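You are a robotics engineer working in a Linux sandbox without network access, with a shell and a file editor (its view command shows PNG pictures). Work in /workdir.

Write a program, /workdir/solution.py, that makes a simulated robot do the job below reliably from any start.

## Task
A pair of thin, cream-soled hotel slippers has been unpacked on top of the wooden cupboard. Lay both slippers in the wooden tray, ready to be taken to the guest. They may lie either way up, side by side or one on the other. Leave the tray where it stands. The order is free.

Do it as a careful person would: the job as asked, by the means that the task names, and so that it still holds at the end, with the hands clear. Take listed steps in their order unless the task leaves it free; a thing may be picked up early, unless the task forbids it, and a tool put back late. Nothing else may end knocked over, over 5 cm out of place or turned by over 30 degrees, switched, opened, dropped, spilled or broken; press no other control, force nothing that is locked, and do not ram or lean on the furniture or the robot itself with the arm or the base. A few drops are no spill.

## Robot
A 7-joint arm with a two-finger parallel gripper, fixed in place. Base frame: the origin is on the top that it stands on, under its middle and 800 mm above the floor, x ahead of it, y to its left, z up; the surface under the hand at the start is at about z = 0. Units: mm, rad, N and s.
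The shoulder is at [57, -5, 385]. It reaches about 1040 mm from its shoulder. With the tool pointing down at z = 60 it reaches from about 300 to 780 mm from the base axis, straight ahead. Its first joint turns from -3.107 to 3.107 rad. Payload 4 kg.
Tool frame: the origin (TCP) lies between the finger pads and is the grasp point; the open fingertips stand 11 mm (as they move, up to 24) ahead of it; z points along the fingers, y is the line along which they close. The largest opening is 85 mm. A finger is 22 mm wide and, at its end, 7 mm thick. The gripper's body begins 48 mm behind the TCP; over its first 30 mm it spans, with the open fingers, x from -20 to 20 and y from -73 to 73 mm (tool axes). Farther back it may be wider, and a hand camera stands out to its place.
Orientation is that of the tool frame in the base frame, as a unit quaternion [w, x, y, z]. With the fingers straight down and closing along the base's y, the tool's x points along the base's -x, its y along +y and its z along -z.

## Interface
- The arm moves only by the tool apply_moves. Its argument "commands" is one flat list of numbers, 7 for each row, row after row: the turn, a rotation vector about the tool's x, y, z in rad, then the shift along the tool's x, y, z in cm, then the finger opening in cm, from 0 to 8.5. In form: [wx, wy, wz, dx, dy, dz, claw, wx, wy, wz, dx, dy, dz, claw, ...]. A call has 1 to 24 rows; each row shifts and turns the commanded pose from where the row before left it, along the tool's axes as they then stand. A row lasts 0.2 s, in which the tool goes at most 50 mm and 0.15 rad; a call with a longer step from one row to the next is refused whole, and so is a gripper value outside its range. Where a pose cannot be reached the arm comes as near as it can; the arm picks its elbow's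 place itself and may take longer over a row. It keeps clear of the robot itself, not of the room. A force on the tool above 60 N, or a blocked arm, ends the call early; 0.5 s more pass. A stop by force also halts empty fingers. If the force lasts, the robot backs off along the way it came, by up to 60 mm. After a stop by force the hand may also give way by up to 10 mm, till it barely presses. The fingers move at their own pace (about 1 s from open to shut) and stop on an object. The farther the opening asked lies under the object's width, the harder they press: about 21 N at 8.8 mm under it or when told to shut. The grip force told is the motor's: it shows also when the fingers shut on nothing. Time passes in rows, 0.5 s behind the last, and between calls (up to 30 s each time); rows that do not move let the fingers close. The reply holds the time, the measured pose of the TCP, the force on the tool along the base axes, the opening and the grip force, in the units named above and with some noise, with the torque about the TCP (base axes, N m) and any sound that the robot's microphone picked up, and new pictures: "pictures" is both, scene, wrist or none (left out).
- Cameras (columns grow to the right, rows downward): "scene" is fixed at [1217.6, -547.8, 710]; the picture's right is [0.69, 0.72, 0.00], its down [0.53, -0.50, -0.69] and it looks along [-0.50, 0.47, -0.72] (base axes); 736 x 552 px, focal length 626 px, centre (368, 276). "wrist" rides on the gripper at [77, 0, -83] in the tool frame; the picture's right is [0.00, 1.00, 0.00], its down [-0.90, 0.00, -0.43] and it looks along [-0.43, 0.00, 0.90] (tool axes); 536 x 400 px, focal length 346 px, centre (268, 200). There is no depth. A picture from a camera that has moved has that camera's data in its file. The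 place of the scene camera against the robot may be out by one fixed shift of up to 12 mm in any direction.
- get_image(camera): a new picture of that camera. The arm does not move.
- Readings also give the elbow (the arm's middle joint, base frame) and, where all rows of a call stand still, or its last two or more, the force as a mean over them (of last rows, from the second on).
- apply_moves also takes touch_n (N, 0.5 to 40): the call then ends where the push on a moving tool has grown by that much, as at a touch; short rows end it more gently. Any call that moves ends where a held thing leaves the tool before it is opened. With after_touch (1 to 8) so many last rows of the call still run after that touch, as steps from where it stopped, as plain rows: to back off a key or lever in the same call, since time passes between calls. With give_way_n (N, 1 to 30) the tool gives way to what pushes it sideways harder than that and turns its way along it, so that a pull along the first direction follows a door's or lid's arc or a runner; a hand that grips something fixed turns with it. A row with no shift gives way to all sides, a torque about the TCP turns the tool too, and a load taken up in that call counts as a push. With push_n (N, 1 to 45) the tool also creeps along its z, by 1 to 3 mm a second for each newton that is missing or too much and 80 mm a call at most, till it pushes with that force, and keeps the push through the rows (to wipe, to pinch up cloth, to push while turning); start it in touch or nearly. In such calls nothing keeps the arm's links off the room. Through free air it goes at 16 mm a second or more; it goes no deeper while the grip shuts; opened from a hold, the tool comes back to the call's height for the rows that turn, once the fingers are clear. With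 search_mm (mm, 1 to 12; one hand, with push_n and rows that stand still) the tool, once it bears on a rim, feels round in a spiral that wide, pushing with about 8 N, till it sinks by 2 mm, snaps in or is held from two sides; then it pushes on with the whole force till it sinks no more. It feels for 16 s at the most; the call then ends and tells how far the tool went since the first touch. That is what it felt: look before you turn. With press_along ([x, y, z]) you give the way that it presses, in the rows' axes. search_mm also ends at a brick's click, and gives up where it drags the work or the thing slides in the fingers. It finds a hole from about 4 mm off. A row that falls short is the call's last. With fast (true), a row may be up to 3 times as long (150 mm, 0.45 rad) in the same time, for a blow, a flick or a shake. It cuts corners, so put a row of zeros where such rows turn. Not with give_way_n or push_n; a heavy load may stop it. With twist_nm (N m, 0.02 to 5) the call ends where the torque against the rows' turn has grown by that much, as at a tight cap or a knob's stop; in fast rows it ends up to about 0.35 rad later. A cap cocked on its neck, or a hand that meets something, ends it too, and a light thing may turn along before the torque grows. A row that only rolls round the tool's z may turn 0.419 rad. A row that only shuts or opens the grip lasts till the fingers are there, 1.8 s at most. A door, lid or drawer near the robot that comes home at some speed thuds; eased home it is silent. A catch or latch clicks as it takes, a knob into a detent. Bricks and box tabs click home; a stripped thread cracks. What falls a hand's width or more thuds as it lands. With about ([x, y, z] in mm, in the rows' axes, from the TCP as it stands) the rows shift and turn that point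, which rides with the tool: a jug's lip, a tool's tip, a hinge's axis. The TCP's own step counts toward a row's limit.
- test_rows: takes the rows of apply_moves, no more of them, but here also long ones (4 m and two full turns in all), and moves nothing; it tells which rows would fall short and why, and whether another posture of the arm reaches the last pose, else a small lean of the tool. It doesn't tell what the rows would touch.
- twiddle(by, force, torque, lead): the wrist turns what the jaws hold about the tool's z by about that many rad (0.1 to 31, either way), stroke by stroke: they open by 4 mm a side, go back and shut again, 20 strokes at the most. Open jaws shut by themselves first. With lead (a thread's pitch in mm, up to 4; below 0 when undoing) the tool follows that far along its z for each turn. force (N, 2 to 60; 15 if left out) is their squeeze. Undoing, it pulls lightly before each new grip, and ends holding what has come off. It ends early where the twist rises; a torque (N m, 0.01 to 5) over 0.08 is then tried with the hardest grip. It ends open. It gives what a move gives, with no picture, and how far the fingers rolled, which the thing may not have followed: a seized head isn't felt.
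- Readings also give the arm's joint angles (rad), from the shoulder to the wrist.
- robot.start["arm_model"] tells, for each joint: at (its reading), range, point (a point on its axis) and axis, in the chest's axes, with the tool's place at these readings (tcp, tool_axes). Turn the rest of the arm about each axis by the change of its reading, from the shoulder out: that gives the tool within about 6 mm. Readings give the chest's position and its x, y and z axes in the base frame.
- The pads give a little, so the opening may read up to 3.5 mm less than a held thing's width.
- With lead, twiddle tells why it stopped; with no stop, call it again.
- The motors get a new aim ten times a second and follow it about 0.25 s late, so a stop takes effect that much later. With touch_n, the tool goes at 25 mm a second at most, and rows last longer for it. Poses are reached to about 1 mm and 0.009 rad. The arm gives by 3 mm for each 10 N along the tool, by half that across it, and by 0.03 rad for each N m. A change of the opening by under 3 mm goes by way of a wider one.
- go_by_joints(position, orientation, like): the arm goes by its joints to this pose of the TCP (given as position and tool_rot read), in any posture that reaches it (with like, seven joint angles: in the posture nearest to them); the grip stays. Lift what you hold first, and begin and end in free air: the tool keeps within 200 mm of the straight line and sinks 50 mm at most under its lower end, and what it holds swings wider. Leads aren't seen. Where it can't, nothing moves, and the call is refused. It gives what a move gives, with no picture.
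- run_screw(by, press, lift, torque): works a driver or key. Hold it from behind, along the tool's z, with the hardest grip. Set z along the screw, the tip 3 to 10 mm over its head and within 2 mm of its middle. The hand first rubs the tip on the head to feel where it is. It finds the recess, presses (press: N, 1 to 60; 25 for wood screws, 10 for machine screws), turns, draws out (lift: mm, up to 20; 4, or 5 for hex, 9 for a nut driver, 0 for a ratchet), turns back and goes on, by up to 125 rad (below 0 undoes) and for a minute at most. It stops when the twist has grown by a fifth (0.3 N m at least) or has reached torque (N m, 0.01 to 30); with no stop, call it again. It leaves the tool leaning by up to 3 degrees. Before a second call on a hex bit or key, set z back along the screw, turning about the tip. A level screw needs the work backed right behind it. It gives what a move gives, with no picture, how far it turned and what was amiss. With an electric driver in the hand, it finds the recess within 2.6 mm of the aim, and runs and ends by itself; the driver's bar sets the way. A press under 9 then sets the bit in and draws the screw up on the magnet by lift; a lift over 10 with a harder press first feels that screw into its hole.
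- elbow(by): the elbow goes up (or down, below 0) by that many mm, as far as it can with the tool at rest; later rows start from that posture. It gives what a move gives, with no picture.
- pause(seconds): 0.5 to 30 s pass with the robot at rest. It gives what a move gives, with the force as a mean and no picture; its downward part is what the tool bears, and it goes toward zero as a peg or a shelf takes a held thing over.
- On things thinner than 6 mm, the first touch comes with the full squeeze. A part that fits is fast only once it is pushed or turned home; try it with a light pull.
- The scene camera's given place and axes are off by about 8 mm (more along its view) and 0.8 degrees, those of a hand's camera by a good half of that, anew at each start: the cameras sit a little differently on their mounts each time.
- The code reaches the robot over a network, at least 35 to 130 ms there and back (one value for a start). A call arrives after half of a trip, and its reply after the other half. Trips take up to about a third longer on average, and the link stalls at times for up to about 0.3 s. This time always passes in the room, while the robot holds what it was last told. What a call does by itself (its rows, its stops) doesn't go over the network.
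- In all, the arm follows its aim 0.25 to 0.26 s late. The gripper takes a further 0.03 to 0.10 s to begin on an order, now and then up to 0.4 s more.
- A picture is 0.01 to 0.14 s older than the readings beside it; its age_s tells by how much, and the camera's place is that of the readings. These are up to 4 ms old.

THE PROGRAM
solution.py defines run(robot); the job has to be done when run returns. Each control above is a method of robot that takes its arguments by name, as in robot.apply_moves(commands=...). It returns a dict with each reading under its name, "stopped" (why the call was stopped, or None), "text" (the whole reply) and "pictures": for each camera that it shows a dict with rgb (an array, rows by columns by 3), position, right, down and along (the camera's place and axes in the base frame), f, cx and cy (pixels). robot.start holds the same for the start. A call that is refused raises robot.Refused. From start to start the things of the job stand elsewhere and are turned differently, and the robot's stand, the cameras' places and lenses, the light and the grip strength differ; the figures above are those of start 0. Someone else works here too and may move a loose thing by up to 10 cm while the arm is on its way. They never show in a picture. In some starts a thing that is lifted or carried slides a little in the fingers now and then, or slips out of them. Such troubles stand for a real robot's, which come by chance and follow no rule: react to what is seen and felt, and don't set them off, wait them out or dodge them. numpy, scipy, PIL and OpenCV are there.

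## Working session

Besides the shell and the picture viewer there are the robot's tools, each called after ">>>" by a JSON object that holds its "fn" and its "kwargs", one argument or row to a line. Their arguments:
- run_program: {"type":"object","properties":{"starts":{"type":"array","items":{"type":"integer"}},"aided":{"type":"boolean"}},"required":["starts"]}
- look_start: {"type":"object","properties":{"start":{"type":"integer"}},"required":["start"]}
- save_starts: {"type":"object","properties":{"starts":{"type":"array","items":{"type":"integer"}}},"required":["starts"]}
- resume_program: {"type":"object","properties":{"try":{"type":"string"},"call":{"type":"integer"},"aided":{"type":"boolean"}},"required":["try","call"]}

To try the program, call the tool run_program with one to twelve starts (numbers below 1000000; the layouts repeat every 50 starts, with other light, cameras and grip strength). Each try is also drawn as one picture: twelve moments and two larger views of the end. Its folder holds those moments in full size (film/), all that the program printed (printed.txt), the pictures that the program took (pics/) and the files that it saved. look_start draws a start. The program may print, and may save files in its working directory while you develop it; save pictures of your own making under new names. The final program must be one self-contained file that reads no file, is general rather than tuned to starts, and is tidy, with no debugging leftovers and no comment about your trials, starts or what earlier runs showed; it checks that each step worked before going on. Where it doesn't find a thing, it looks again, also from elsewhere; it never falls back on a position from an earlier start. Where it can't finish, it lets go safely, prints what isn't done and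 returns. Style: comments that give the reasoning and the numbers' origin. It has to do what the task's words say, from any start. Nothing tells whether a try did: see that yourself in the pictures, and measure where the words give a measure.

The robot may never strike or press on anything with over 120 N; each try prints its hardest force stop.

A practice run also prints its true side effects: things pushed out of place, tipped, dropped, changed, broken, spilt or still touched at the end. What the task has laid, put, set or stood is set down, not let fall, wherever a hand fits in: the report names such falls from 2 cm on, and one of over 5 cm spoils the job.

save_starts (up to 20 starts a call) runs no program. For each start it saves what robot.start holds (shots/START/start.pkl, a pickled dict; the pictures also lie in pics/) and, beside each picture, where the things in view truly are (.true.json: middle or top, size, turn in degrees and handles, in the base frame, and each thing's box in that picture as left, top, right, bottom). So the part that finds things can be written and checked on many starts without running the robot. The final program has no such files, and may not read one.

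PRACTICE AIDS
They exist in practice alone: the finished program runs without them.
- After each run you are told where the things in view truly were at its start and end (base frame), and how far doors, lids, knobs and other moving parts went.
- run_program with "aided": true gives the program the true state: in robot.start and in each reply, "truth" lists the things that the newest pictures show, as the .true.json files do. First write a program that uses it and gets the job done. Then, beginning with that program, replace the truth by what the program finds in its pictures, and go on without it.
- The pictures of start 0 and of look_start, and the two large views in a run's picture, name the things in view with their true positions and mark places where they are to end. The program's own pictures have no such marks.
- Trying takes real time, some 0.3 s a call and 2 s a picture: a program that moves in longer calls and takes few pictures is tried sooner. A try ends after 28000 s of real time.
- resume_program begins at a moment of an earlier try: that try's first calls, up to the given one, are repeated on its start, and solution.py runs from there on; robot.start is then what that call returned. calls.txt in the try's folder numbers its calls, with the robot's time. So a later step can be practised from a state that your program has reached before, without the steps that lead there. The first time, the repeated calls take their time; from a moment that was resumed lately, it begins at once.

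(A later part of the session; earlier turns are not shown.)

View /workdir/m0.png

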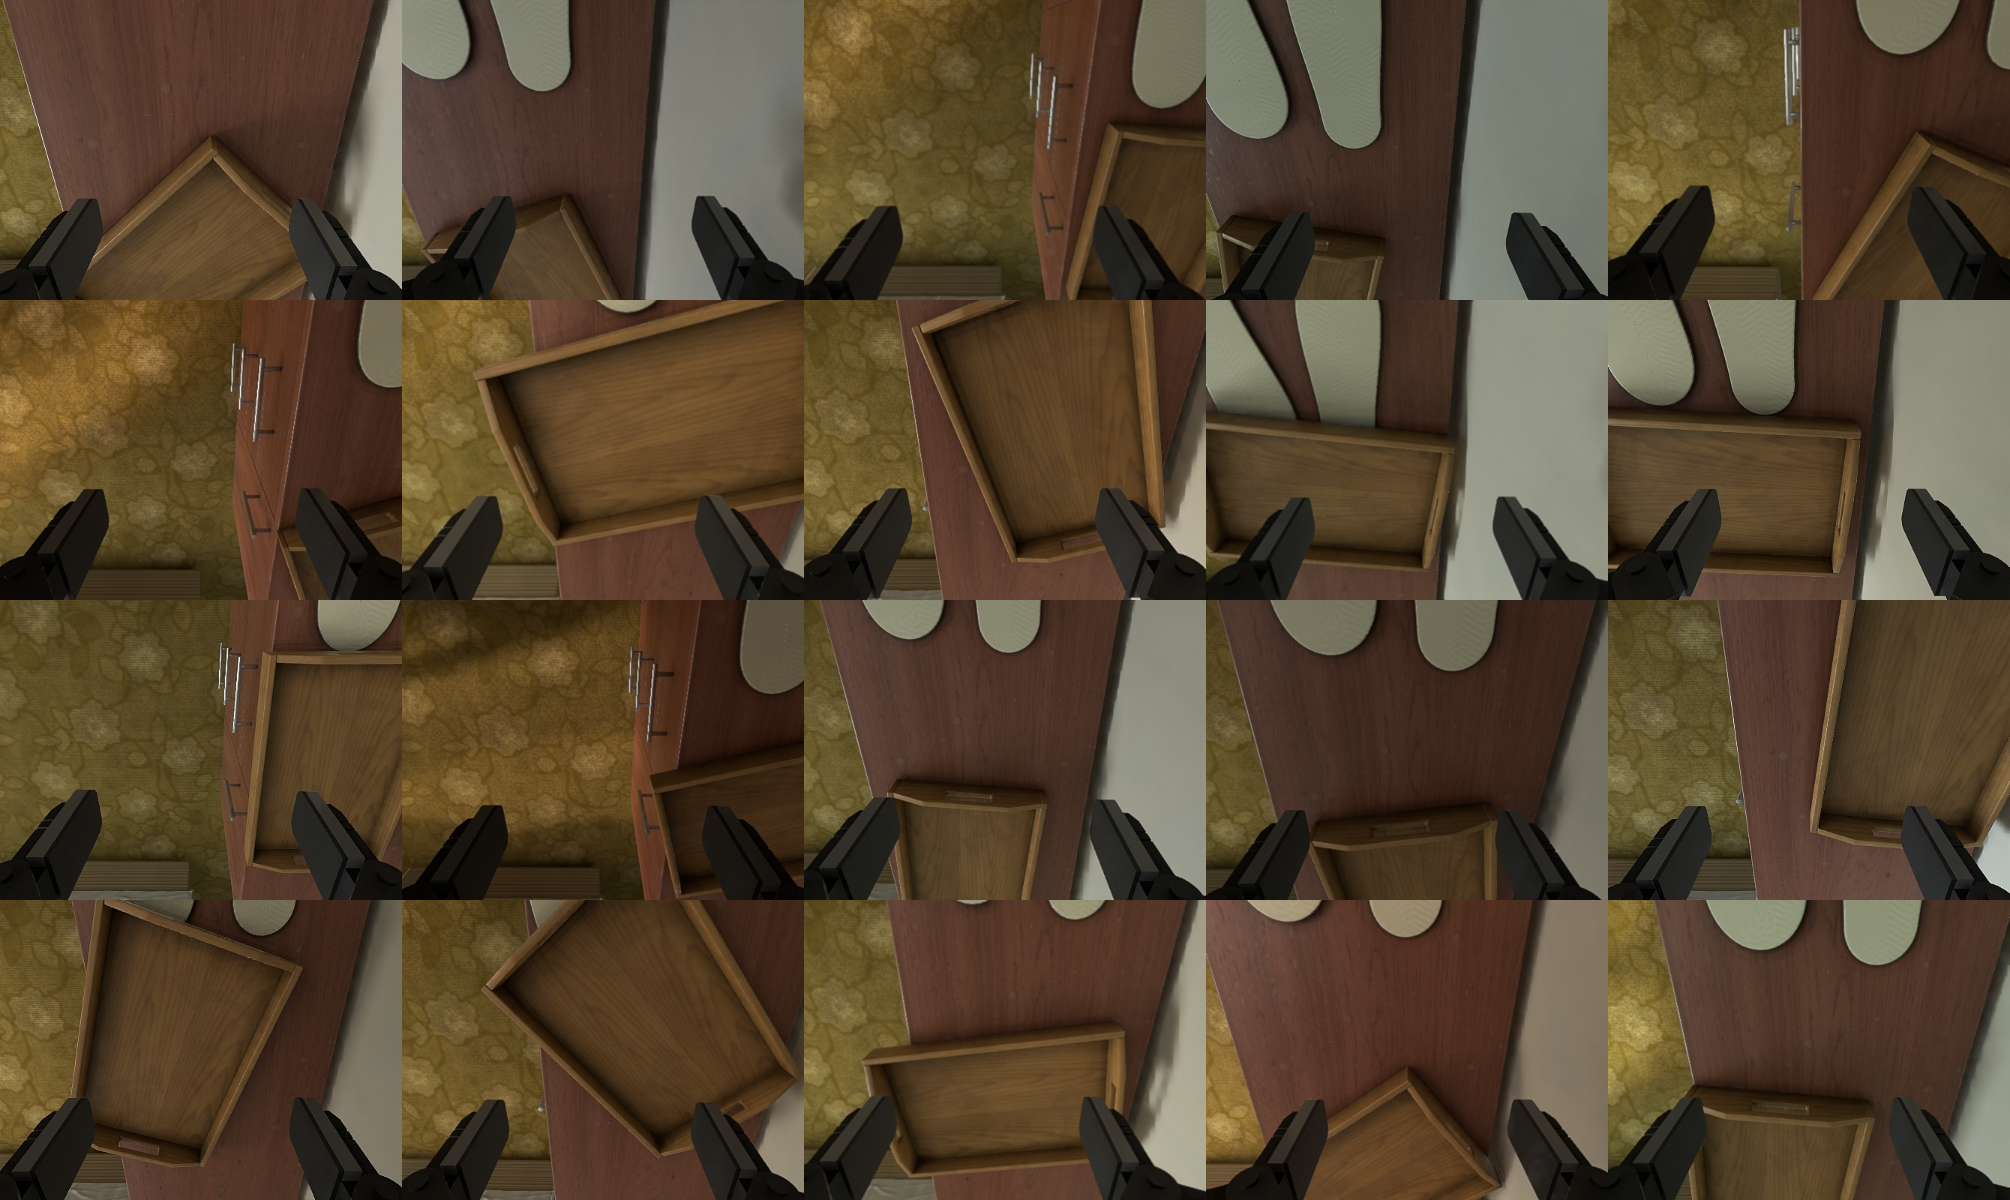

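View /workdir/m1.png

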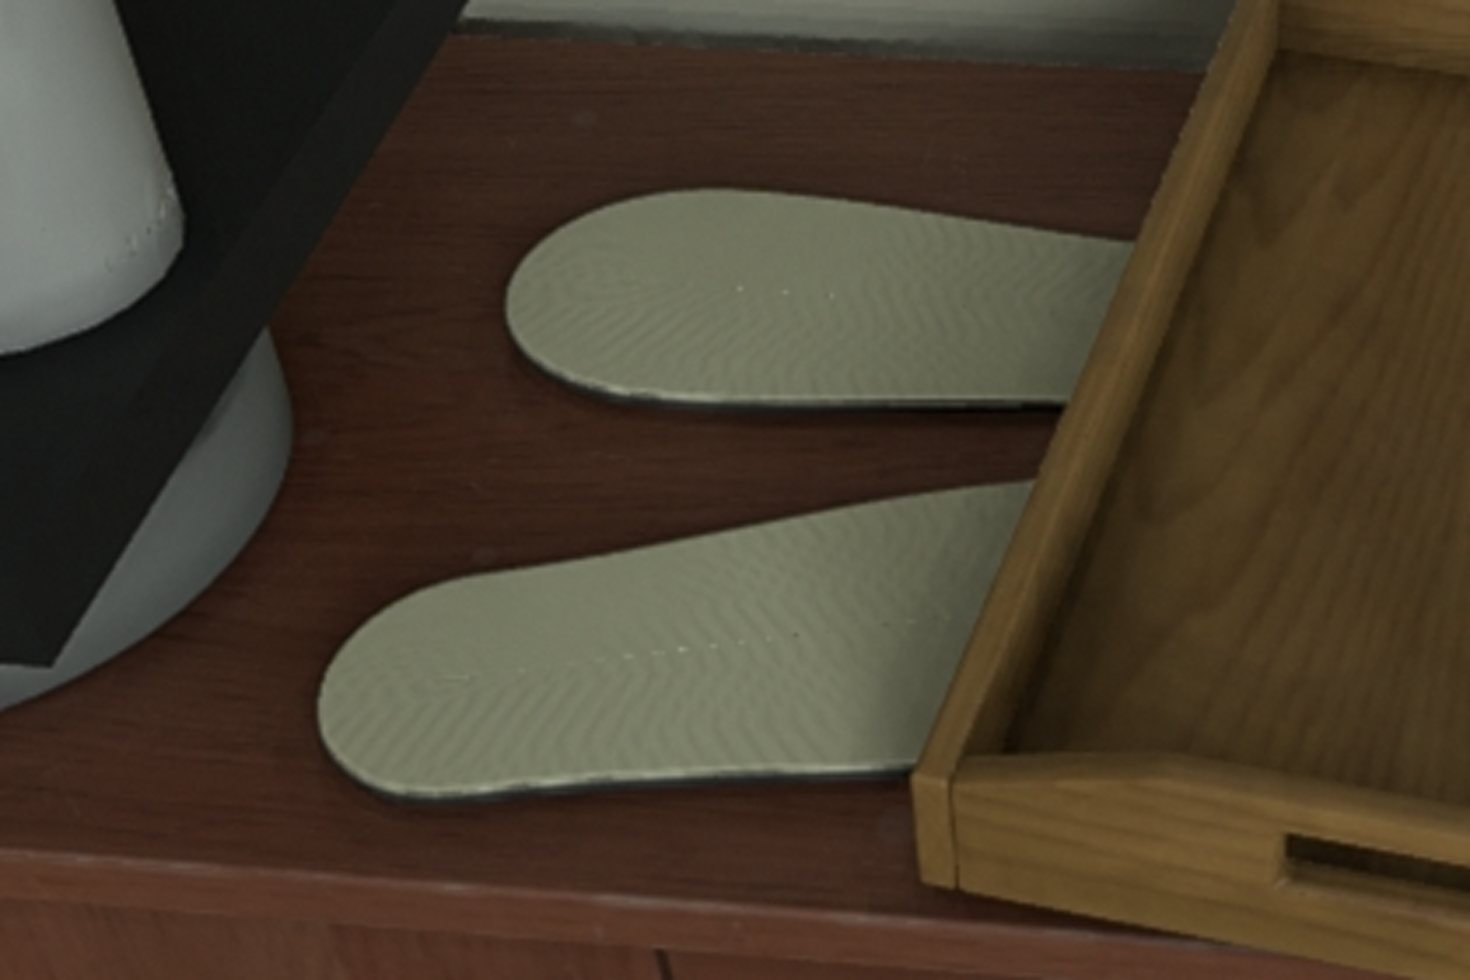

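>>> {"fn": "save_starts", "kwargs": {
  "starts": [20,21,22,23,24,25,26,27,28,29,30,31,32,33,34,35,36,37,38,39]
}}

```text
shots/20: start.pkl, pics/000_scene.true.json, pics/000_wrist.true.json
shots/21: start.pkl, pics/000_scene.true.json, pics/000_wrist.true.json
shots/22: start.pkl, pics/000_scene.true.json, pics/000_wrist.true.json
shots/23: start.pkl, pics/000_scene.true.json, pics/000_wrist.true.json
shots/24: start.pkl, pics/000_scene.true.json, pics/000_wrist.true.json
shots/25: start.pkl, pics/000_scene.true.json, pics/000_wrist.true.json
shots/26: start.pkl, pics/000_scene.true.json, pics/000_wrist.true.json
shots/27: start.pkl, pics/000_scene.true.json, pics/000_wrist.true.json
shots/28: start.pkl, pics/000_scene.true.json, pics/000_wrist.true.json
shots/29: start.pkl, pics/000_scene.true.json, pics/000_wrist.true.json
shots/30: start.pkl, pics/000_scene.true.json, pics/000_wrist.true.json
shots/31: start.pkl, pics/000_scene.true.json, pics/000_wrist.true.json
shots/32: start.pkl, pics/000_scene.true.json, pics/000_wrist.true.json
shots/33: start.pkl, pics/000_scene.true.json, pics/000_wrist.true.json
shots/34: start.pkl, pics/000_scene.true.json, pics/000_wrist.true.json
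shots/35: start.pkl, pics/000_scene.true.json, pics/000_wrist.true.json
shots/36: start.pkl, pics/000_scene.true.json, pics/000_wrist.true.json
shots/37: start.pkl, pics/000_scene.true.json, pics/000_wrist.true.json
shots/38: start.pkl, pics/000_scene.true.json, pics/000_wrist.true.json
shots/39: start.pkl, pics/000_scene.true.json, pics/000_wrist.true.json
```

>>> {"fn": "save_starts", "kwargs": {
  "starts": [40,41,42,43,44,45,46,47,48,49]
}}

```text
shots/40: start.pkl, pics/000_scene.true.json, pics/000_wrist.true.json
shots/41: start.pkl, pics/000_scene.true.json, pics/000_wrist.true.json
shots/42: start.pkl, pics/000_scene.true.json, pics/000_wrist.true.json
shots/43: start.pkl, pics/000_scene.true.json, pics/000_wrist.true.json
shots/44: start.pkl, pics/000_scene.true.json, pics/000_wrist.true.json
shots/45: start.pkl, pics/000_scene.true.json, pics/000_wrist.true.json
shots/46: start.pkl, pics/000_scene.true.json, pics/000_wrist.true.json
shots/47: start.pkl, pics/000_scene.true.json, pics/000_wrist.true.json
shots/48: start.pkl, pics/000_scene.true.json, pics/000_wrist.true.json
shots/49: start.pkl, pics/000_scene.true.json, pics/000_wrist.true.json
```

```bash
cd /workdir; python3 -c "
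import pickle,json,numpy as np
for i in range(50):
    s=pickle.load(open(f'shots/{i}/start.pkl','rb'))
    T=json.load(open(f'shots/{i}/pics/000_scene.true.json'))['things']+json.load(open(f'shots/{i}/pics/000_wrist.true.json'))['things']
    o=[];seen=[]
    for t in T:
        k=(t['name'],t.get('centre'),t.get('top'))
        if k in seen: continue
        seen.append(k)
        if 'slipper' in t['name']: o.append('S%s top%d'%([int(a) for a in t['centre']],t['top_z']))
        elif t['name']=='wooden tray': o.append('T%s yaw%d tilt%s'%([int(a) for a in t['centre']],t['yaw'],t['tilt']))
        elif t['name']=='tea tray': o.append('tt%s %d'%([int(a) for a in t['top']],t['yaw']))
        elif 'drawer' not in t['name']: o.append(t['name'])
    print(i,' '.join(sorted(o)))
"
python3 -c "
import cv2,numpy as np,pickle
ims=[pickle.load(open(f'shots/{i}/start.pkl','rb'))['pictures']['scene']['rgb'] for i in range(20,50)]
for k in range(2):
  L=[cv2.resize(i,(400,300)) for i in ims[k*15:k*15+15]]
  for j,l in enumerate(L): cv2.putText(l,str(20+k*15+j),(5,290),0,0.8,(255,255,0),2)
  cv2.imwrite(f'm{k}.png',np.vstack([np.hstack(L[r*5:r*5+5]) for r in range(3)])[:,:,::-1])
"
```

```text
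0 S[308, 69, 6] top11 S[312, -78, 6] top11 T[879, 2, 31] yaw136 tilt0 tt[879, 2, 9] 136
1 S[358, 119, 6] top11 S[362, -28, 6] top11 tt[934, 90, 9] 19
2 S[308, 119, 6] top11 S[312, -28, 6] top11 tt[686, 28, 9] -4
3 S[358, 119, 6] top11 S[362, -28, 6] top11 tt[875, -11, 9] 169
4 S[358, 119, 6] top11 S[362, -28, 6] top11 T[838, 76, 31] yaw-22 tilt0 tt[838, 76, 9] -22
5 S[308, 69, 6] top11 S[312, -78, 6] top11 tt[850, 12, 9] 21
6 S[326, -36, 6] top11 S[329, 125, 6] top12 T[600, 39, 35] yaw104 tilt2 tt[600, 39, 13] 104
7 S[221, 93, 6] top11 S[310, -27, 6] top11 T[630, 87, 31] yaw-162 tilt0 tt[630, 87, 9] -162
8 S[284, 114, 6] top11 S[307, -44, 6] top11 T[516, 58, 36] yaw-97 tilt2 tt[515, 58, 14] -97
9 S[355, 119, 6] top11 S[362, -28, 6] top11 T[643, 39, 31] yaw-93 tilt0 tt[643, 39, 9] -93
10 S[268, 123, 6] top11 S[316, -39, 16] top32 T[651, -11, 34] yaw-179 tilt1 tt[651, -11, 12] -179
11 S[358, 119, 6] top11 S[362, -28, 6] top11 tt[717, 51, 9] -75
12 S[358, 119, 6] top11 S[362, -28, 6] top11 tt[952, 40, 9] -5
13 S[358, 119, 6] top11 S[362, -28, 6] top11 tt[932, 91, 9] -172
14 S[221, 116, 6] top12 S[271, -79, 6] top13 T[567, 135, 34] yaw174 tilt1 tt[566, 135, 12] 174
15 S[290, 122, 6] top11 S[310, -30, 6] top11 T[631, -18, 35] yaw161 tilt1 tt[630, -18, 13] 161
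16 S[264, 70, 6] top11 S[391, -82, 6] top11 T[608, 47, 36] yaw-139 tilt1 tt[608, 46, 14] -139
17 S[308, 69, 6] top11 S[312, -78, 6] top11 T[776, -29, 31] yaw97 tilt0 tt[776, -29, 9] 97
18 S[308, 119, 6] top11 S[312, -28, 6] top11 tt[882, 45, 9] 127
19 S[358, 119, 6] top11 S[362, -28, 6] top11 T[910, -24, 31] yaw-6 tilt0 tt[910, -24, 9] -6
20 S[358, 69, 6] top11 S[362, -78, 6] top11 tt[953, 6, 9] -6
21 S[328, -85, 6] top11 S[335, 111, 6] top12 T[654, 98, 35] yaw0 tilt1 tt[654, 98, 13] 0
22 S[358, 119, 6] top11 S[362, -28, 6] top11 T[863, 80, 31] yaw-5 tilt0 tt[863, 80, 9] -5
23 S[358, 119, 6] top11 S[362, -28, 6] top11 T[688, 68, 31] yaw87 tilt0 tt[688, 68, 9] 87
24 S[-119, 358, 6] top11 S[28, 362, 6] top11 tt[-21, 897, 9] -70
25 S[358, 119, 6] top11 S[359, -27, 6] top11 tt[727, 38, 9] 162
26 S[358, 69, 6] top11 S[362, -78, 6] top11 tt[825, -20, 9] 102
27 S[333, 120, 6] top11 S[342, -29, 6] top10 T[679, 75, 35] yaw169 tilt1 tt[679, 75, 13] 169
28 S[308, 119, 6] top11 S[312, -28, 6] top11 tt[776, 56, 9] 86
29 S[280, 113, 6] top11 S[340, -5, 6] top11 T[643, -7, 35] yaw168 tilt1 tt[642, -7, 13] 168
30 S[291, 117, 6] top12 S[312, -28, 6] top11 T[632, 46, 34] yaw-60 tilt1 tt[631, 46, 12] -60
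31 S[345, 116, 6] top12 S[362, -28, 6] top11 T[705, 87, 34] yaw-167 tilt1 tt[705, 86, 12] -167
32 S[343, 119, 6] top12 S[347, -35, 6] top11 tt[654, 42, 13] -37
33 S[358, 119, 6] top11 S[362, -28, 6] top11 T[800, 30, 31] yaw-154 tilt0 tt[800, 30, 9] -154
34 S[358, 69, 6] top11 S[362, -78, 6] top11 tt[970, -6, 9] -74
35 S[308, 119, 6] top11 S[312, -28, 6] top11 tt[727, 44, 9] 162
36 S[339, -91, 6] top11 S[352, 65, 6] top11 T[564, -45, 36] yaw177 tilt1 tt[564, -45, 14] 177
37 S[308, 119, 6] top11 S[312, -28, 6] top11 T[655, 76, 31] yaw-92 tilt0 tt[655, 76, 9] -92
38 S[308, 119, 6] top11 S[312, -28, 6] top11 tt[886, 38, 9] 51
39 S[358, 119, 6] top11 S[362, -28, 6] top11 tt[932, 70, 9] -30
40 S[160, 103, 8] top17 S[334, 32, 6] top10 T[615, 125, 35] yaw7 tilt1 tt[614, 125, 13] 7
41 S[358, 119, 6] top11 S[362, -28, 6] top11 tt[997, 35, 9] -49
42 S[358, 119, 6] top11 S[362, -28, 6] top11 T[730, 142, 31] yaw2 tilt0 tt[730, 142, 9] 2
43 S[308, 69, 6] top11 S[312, -78, 6] top11 tt[766, 30, 9] -4
44 S[295, 62, 6] top12 S[343, -102, 6] top11 T[630, 37, 34] yaw157 tilt1 tt[629, 37, 12] 157
45 S[294, 119, 6] top11 S[312, -28, 6] top11 T[661, 126, 31] yaw-170 tilt0 tt[661, 126, 9] -170
46 S[302, 126, 6] top12 S[369, -30, 6] top10 T[629, 43, 35] yaw124 tilt1 tt[629, 43, 13] 124
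47 S[181, 108, 6] top12 S[269, -33, 6] top13 tt[553, 53, 12] 136
48 S[358, 119, 6] top11 S[362, -28, 6] top11 T[747, 19, 31] yaw18 tilt0 tt[747, 19, 9] 18
49 S[308, 119, 6] top11 S[312, -28, 6] top11 T[787, 58, 31] yaw-143 tilt0 tt[787, 58, 9] -143
```

View /workdir/m0.png

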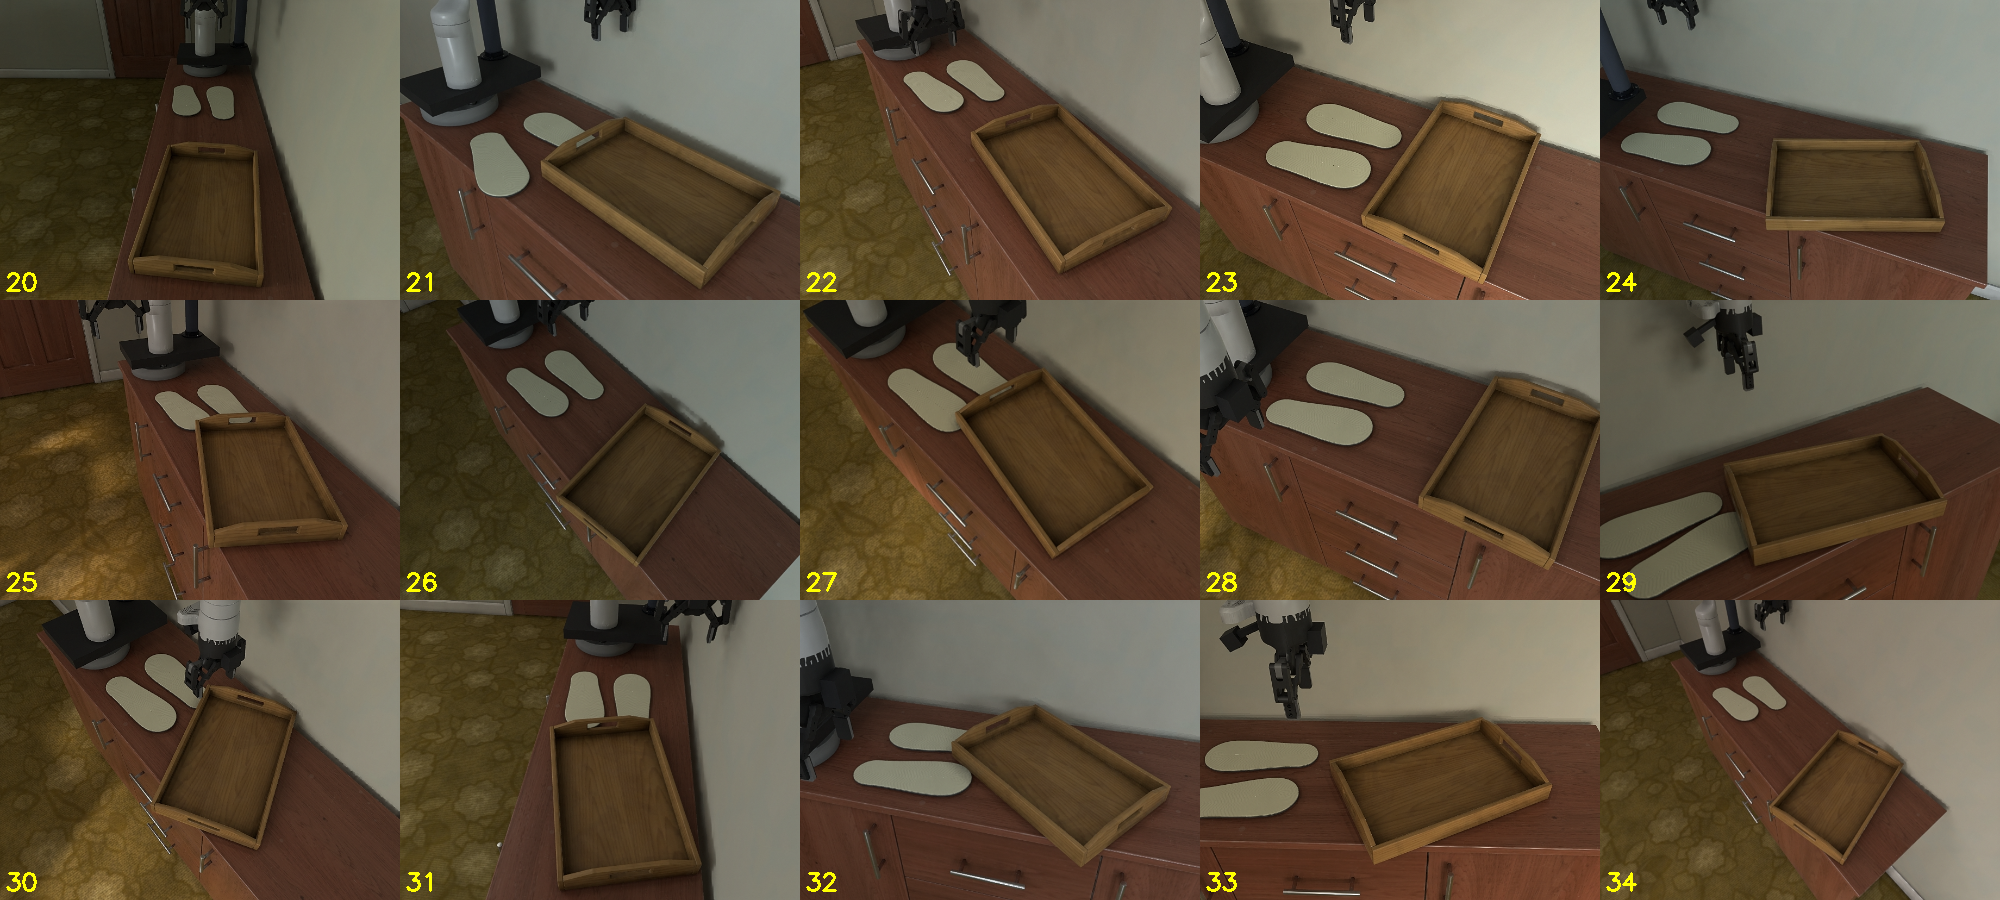

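View /workdir/m1.png

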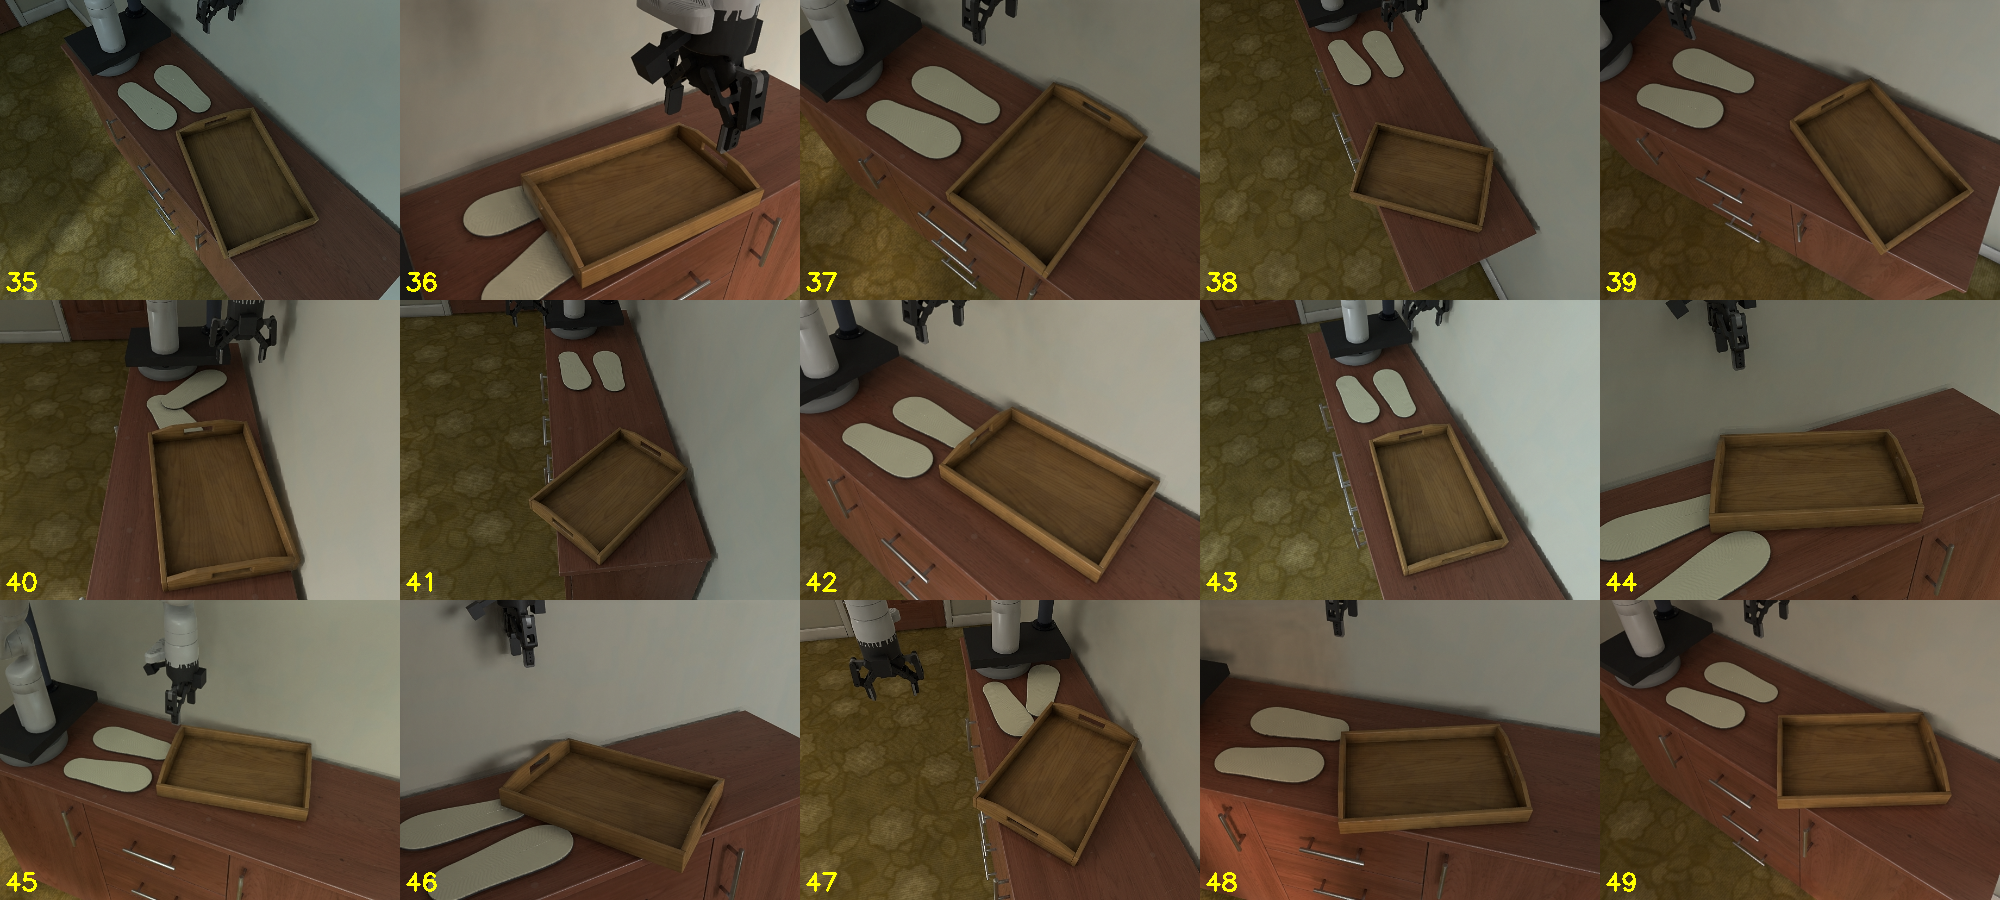

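```bash
cd /workdir; mkdir -p dev; cat > dev/util.py <<'E'
import pickle,json,numpy as np,cv2
def load(i): return pickle.load(open(f'/workdir/shots/{i}/start.pkl','rb'))
def truth(i): return json.load(open(f'/workdir/shots/{i}/pics/000_scene.true.json'))['things']
def proj(p,P):
    d=np.asarray(P,float)-p['position']
    z=d@np.asarray(p['along']); return np.stack([p['cx']+p['f']*(d@np.asarray(p['right']))/z,p['cy']+p['f']*(d@np.asarray(p['down']))/z],-1)
def ortho(p,z,x0,x1,y0,y1,s):
    X,Y=np.meshgrid(np.arange(x0,x1,s),np.arange(y1,y0,-s))
    uv=proj(p,np.stack([X,Y,X*0+z],-1)).astype(np.float32)
    return cv2.remap(p['rgb'],uv[...,0]-.5,uv[...,1]-.5,cv2.INTER_CUBIC)
E
python3 -c "
import sys; sys.path.insert(0,'dev')
from util import *
out=[]
for i in (23,37):
    s=load(i); p=s['pictures']['scene']
    o=ortho(p,11,-150,560,-200,300,0.5)
    for x in range(-150,560,50): cv2.line(o,(int((x+150)*2),0),(int((x+150)*2),1000),(90,90,200),1); cv2.putText(o,str(x),(int((x+150)*2),15),0,.5,(255,255,0))
    for y in range(-200,300,50): cv2.line(o,(0,int((300-y)*2)),(1420,int((300-y)*2)),(90,90,200),1); cv2.putText(o,str(y),(0,int((300-y)*2)),0,.5,(255,255,0))
    for t in truth(i):
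        for c in t.get('corners',[]): cv2.circle(o,(int((c[0]+150)*2),int((300-c[1])*2)),4,(255,0,0),-1)
    out.append(o)
    m=((o[...,1].astype(int)>o[...,0]*0.93)&(o[...,1]>80)).astype(np.uint8)
    o2=ortho(p,11,-150,560,-200,300,0.5)
    m=((o2[...,1].astype(int)>o2[...,0]*0.9)&(o2[...,1]>80)).astype(np.uint8)
    n,l,st,ce=cv2.connectedComponentsWithStats(m)
    for k in range(1,n):
        if 60000<st[k,4]<130000:
            P=np.argwhere(l==k)*0.5; P-=P.mean(0); u,sv,vt=np.linalg.svd(P,full_matrices=False); Q=P@vt.T
            print(i,st[k,4]/4,np.ptp(Q[:,0]),[round(float(np.ptp(Q[abs(Q[:,0]-a)<1,1]))) for a in np.arange(Q[:,0].min()+5,Q[:,0].max(),10)])
cv2.imwrite('m0.png',out[0][:,:,::-1])
"
```

```text
23 19113.0 239.22392104726976 [6, 18, 29, 40, 51, 62, 74, 85, 96, 102, 103, 105, 107, 108, 110, 112, 113, 109, 102, 98, 93, 88, 72, 45]
23 26362.75 280.48975838530174 [46, 76, 92, 102, 109, 114, 116, 116, 115, 114, 113, 111, 109, 106, 103, 100, 98, 96, 94, 92, 90, 89, 87, 87, 86, 80, 67, 45]
23 25972.25 276.53601464531835 [47, 76, 92, 103, 110, 114, 115, 115, 114, 114, 112, 111, 108, 106, 103, 100, 98, 95, 93, 91, 90, 88, 87, 86, 84, 75, 60, 26]
37 26665.5 282.7024733816395 [47, 74, 91, 102, 110, 114, 116, 116, 116, 114, 113, 112, 109, 106, 104, 101, 99, 97, 94, 92, 90, 89, 88, 87, 86, 81, 70, 50]
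37 26203.25 277.81622035003744 [47, 75, 92, 103, 110, 114, 115, 115, 115, 114, 113, 111, 108, 106, 104, 100, 98, 96, 94, 91, 90, 89, 87, 87, 84, 76, 62, 33]
```

View /workdir/m0.png

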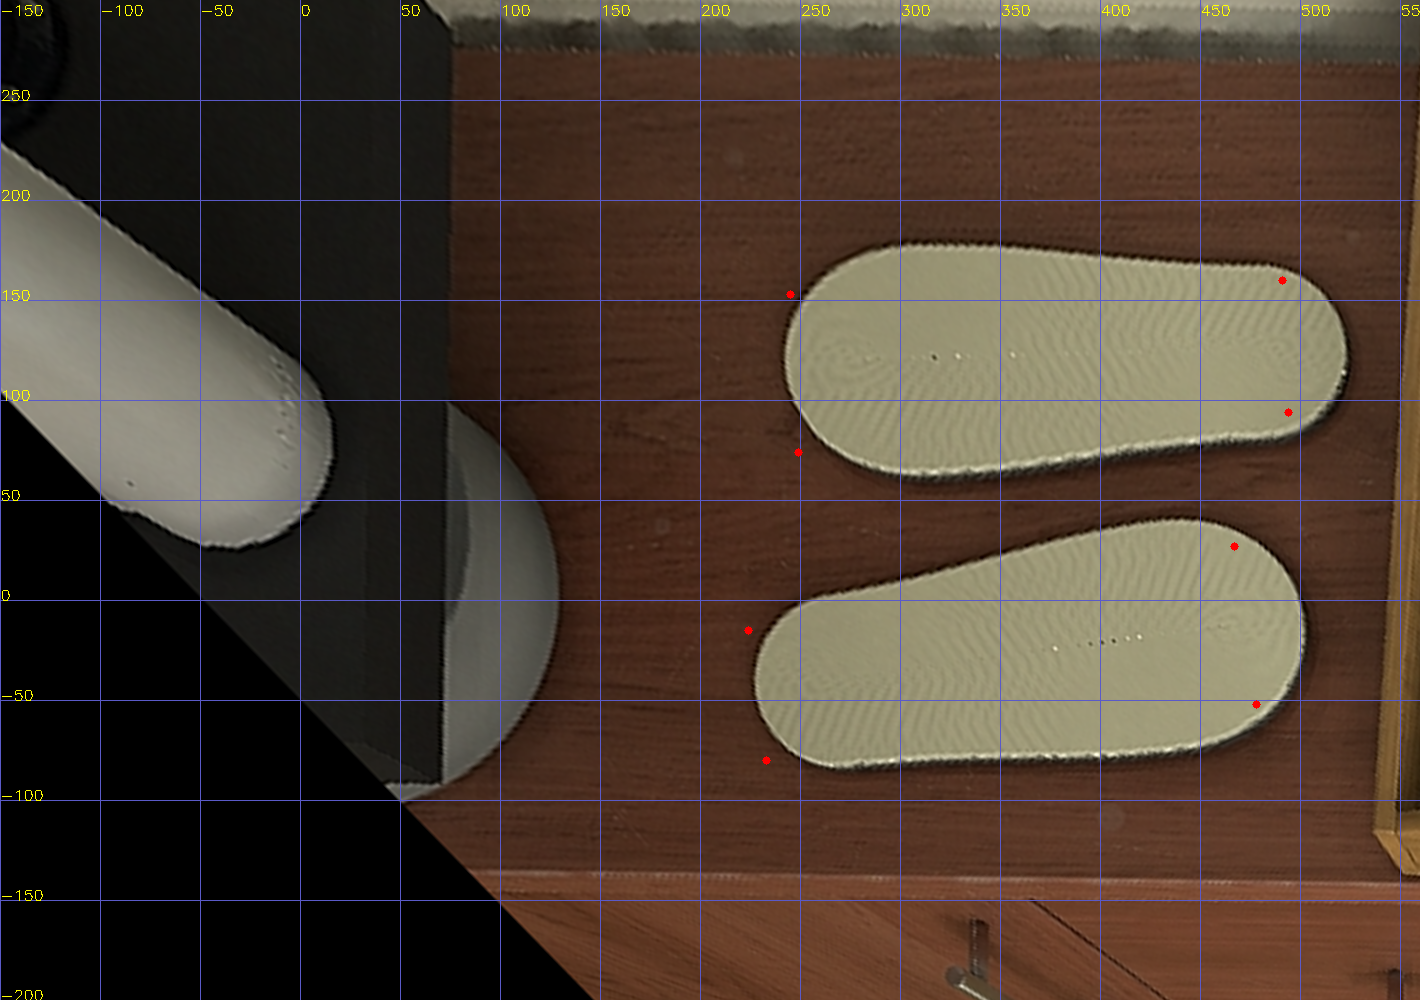

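```bash
cd /workdir; cat > dev/base.py <<'E'
import numpy as np, cv2, json
from scipy.spatial.transform import Rotation as Rot
np.set_printoptions(precision=1,suppress=True,linewidth=200)
def q2R(q): return Rot.from_quat([q[1],q[2],q[3],q[0]]).as_matrix()
def R2q(R):
    x,y,z,w=Rot.from_matrix(R).as_quat(); return [float(w),float(x),float(y),float(z)]
def Rz(a): return Rot.from_rotvec([0,0,a]).as_matrix()
def down(yaw,pitch=0.,roll=0.):
    return Rz(yaw)@Rot.from_rotvec([0,-pitch,0]).as_matrix()@Rot.from_rotvec([roll,0,0]).as_matrix()@np.diag([-1.,1,-1])
class A:
    def __init__(s,robot):
        s.r=robot; s.take(robot.start); s.claw=8.5 if robot.start['finger_gap']>80 or robot.start['grip_force']<1 else 0
    def take(s,o):
        s.o=o; s.p=np.array(o['position'],float); s.R=q2R(o['tool_rot']); return o
    def log(s,tag):
        o=s.o; print(tag,'t',o['t'],'p',s.p,'z',np.round(s.R[:,2],2).tolist(),'F',o['contact_force'],'T',o['wrist_torque'],'gap',o['finger_gap'],'gf',o['grip_force'],'elb',o['elbow'],'stop',o['stopped'])
    def rows(s,p,R,claw,step=40,turn=.12):
        p=np.array(p,float); rv=Rot.from_matrix(s.R.T@R).as_rotvec(); d=p-s.p
        n=max(1,int(np.ceil(max(np.linalg.norm(d)/step,np.linalg.norm(rv)/turn))))
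        out=[];Rc=s.R
        for i in range(n):
            out.append([*(rv/n),*(Rc.T@d/n/10),claw]); Rc=Rc@Rot.from_rotvec(rv/n).as_matrix()
        return out
    def go(s,p,R=None,claw=None,step=40,turn=.12,tag='go',pictures=None,**k):
        if claw is not None: s.claw=claw
        R=s.R if R is None else R
        rows=s.rows(p,R,s.claw,step,turn)
        while rows:
            kk=dict(k)
            if pictures and len(rows)<=24: kk['pictures']=pictures
            s.take(s.r.apply_moves(commands=[float(x) for r in rows[:24] for x in r],**kk)); rows=rows[24:]
            if s.o['stopped']: break
        s.log(tag); return s.o
    def grip(s,claw,n=1,tag='grip',**k):
        s.claw=claw; s.take(s.r.apply_moves(commands=[0,0,0,0,0,0,claw]*n,**k)); s.log(tag); return s.o
def slippers(o): return [t for t in o['truth'] if 'slipper' in t['name']]
def frame(t):
    c=np.array(t['corners']); 
    d=[np.linalg.norm(c[i]-c[(i+1)%4]) for i in range(4)]
    i=int(np.argmin(d)); heel=(c[i]+c[(i+1)%4])/2; toe=(c[(i+2)%4]+c[(i+3)%4])/2
    u=toe-heel; u[2]=0; u/=np.linalg.norm(u); return heel,toe,u
def tr(o):
    T=o['truth']; T=T['things'] if isinstance(T,dict) else T
    for t in T:
        if 'slipper' in t['name']: print('   S',t['centre'],t['corners'],t['top_z'])
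        if 'tea' in t['name']: print('   T',t['top'],t['yaw'])
E
cat > dev/e1.py <<'E'
def run(robot):
    a=A(robot); print(robot.start['truth']); 
    o=a.go([300,40,300],down(0),pictures='both')
    print(o['text'])
    S=slippers(robot.start)
    t=max(S,key=lambda t:t['centre'][1])
    heel,toe,u=frame(t)
    g=heel+u*70
    yaw=np.arctan2(-u[1],-u[0])
    a.go([g[0],g[1],60],down(yaw),pictures='both')
    a.go([g[0],g[1],0],touch_n=4,step=5,pictures='both'); print(a.o['text'])
    a.grip(8.5,3,push_n=10); print(a.o['text'])
    a.grip(0,8,push_n=10,pictures='both'); print(a.o['text']); tr(a.o)
    a.go(a.p+[0,0,80],step=15,pictures='both'); tr(a.o); print(a.o['text'])
    a.go(a.p+[0,-100,80],step=15,pictures='both'); tr(a.o)
E
cat dev/base.py dev/e1.py > solution.py
```

```text
(no output)
```

>>> {"fn": "run_program", "kwargs": {
  "starts": [23],
  "aided": true
}}

```text
start 23: the program ran to its end; ended at 13 s after 7 calls; force stops 0; side effects: none; picture: runs/004_start23/film.png
truly, at the start (base frame, mm): grey-edged slipper middle [362.0, -28.0, 6.0]; tea tray top [688.0, 68.0, 9.0], turned 87.0 degrees; grey-edged slipper middle [358.0, 119.0, 6.0]; wooden tray middle [688.0, 68.0, 31.0], turned 87.0 degrees
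truly, at the end (base frame, mm): grey-edged slipper middle [362.0, -28.0, 6.0]; tea tray top [688.0, 68.0, 9.0], turned 87.0 degrees; grey-edged slipper middle [350.0, 151.0, 6.0]; wooden tray middle [688.0, 68.0, 31.0], turned 87.0 degrees; top amenity cupboard drawer middle [550.0, 4.0, -170.0], slid to 0.0 (shut 0.0, open 308.0)
truly, parts that move: top amenity cupboard drawer slides from 0 (shut) to 308 (open) mm: 0 at the start, 0 to 0 on the way, 0 at the end
s z of: [6.283, -1.396]
chest position: [-0.2, 0.1, 384.9]
chest axes: [[1.0, 0.0, 0.0001], [0.0, 1.0, 0.0], [-0.0001, 0.0, 1.0]]
grip t 10.5 p [423.5 123.1  15.5] z [-0.0, 0.0, -1.0] F [0.7, -1.6, 9.7] T [-0.03, 0.14, 0.02] gap 82.4 gf 20.4 elb [402.4, 44.4, 629.4] stop None
t: 10.5
position: [423.5, 123.1, 15.5]
tool_rot: [-0.001, -0.029, 1.0, 0.001]
contact_force: [0.7, -1.6, 9.7]
mean force: [0.22, -0.58, 10.68]
wrist_torque: [-0.03, 0.14, 0.02]
finger_gap: 82.4
grip_force: 20.4
joint angles: [0.147, 0.956, -0.244, 2.054, 0.935, 0.244, 1.99]
elbow: [402.4, 44.4, 629.4]
joints allow a turn about the tool's z of: [6.283, -1.396]
chest position: [-0.2, 0.1, 384.9]
chest axes: [[1.0, 0.0, 0.0001], [0.0, 1.0, 0.0], [-0.0001, 0.0, 1.0]]
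   S [362.0, -28.0, 6.0] [[478.0, -52.0, 6.0], [467.0, 27.0, 6.0], [224.0, -15.0, 5.0], [233.0, -80.0, 5.0]] 11.0
   T [688.0, 68.0, 9.0] 87.0
   S [358.0, 120.0, 7.0] [[495.0, 95.0, 5.0], [491.0, 161.0, 4.0], [245.0, 153.0, 12.0], [250.0, 73.0, 11.0]] 16.0
go t 11.9 p [421.5 123.8  46.7] z [-0.0, 0.0, -1.0] F [-0.3, 0.6, 0.7] T [-0.07, -0.07, -0.01] gap 15.9 gf 2.1 elb [385.1, 21.8, 650.5] stop stopped in row 4: the held thing left the tool; the commanded pose is now the measured one
   S [362.0, -28.0, 6.0] [[478.0, -52.0, 6.0], [467.0, 27.0, 6.0], [224.0, -15.0, 5.0], [233.0, -80.0, 5.0]] 11.0
   T [688.0, 68.0, 9.0] 87.0
   S [352.0, 148.0, 12.0] [[489.0, 136.0, 26.0], [480.0, 200.0, 12.0], [236.0, 172.0, 3.0], [247.0, 93.0, 13.0]] 28.0
t: 11.9
position: [421.5, 123.8, 46.7]
tool_rot: [-0.002, -0.028, 1.0, 0.001]
contact_force: [-0.3, 0.6, 0.7]
wrist_torque: [-0.07, -0.07, -0.01]
finger_gap: 15.9
grip_force: 2.1
joint angles: [0.084, 0.89, -0.34, 2.068, 0.894, 0.337, 2.026]
elbow: [385.1, 21.8, 650.5]
joints allow a turn about the tool's z of: [6.283, -1.396]
chest position: [-0.2, 0.1, 384.9]
chest axes: [[1.0, 0.0, 0.0], [0.0, 1.0, 0.0], [0.0, 0.0, 1.0]]
stopped in row 4: the held thing left the tool; the commanded pose is now the measured one
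go t 12.8 p [421.6 120.4  48.7] z [-0.0, 0.0, -1.0] F [0.9, 0.4, -0.5] T [0.0, 0.02, 0.03] gap 0.0 gf 17.6 elb [384.3, 15.6, 653.4] stop stopped in row 2: the held thing left the tool; the commanded pose is now the measured one
   S [362.0, -28.0, 6.0] [[478.0, -52.0, 6.0], [467.0, 27.0, 6.0], [224.0, -15.0, 5.0], [233.0, -80.0, 5.0]] 11.0
   T [688.0, 68.0, 9.0] 87.0
   S [350.0, 151.0, 6.0] [[487.0, 135.0, 5.0], [479.0, 200.0, 4.0], [234.0, 177.0, 6.0], [244.0, 98.0, 6.0]] 11.0
```

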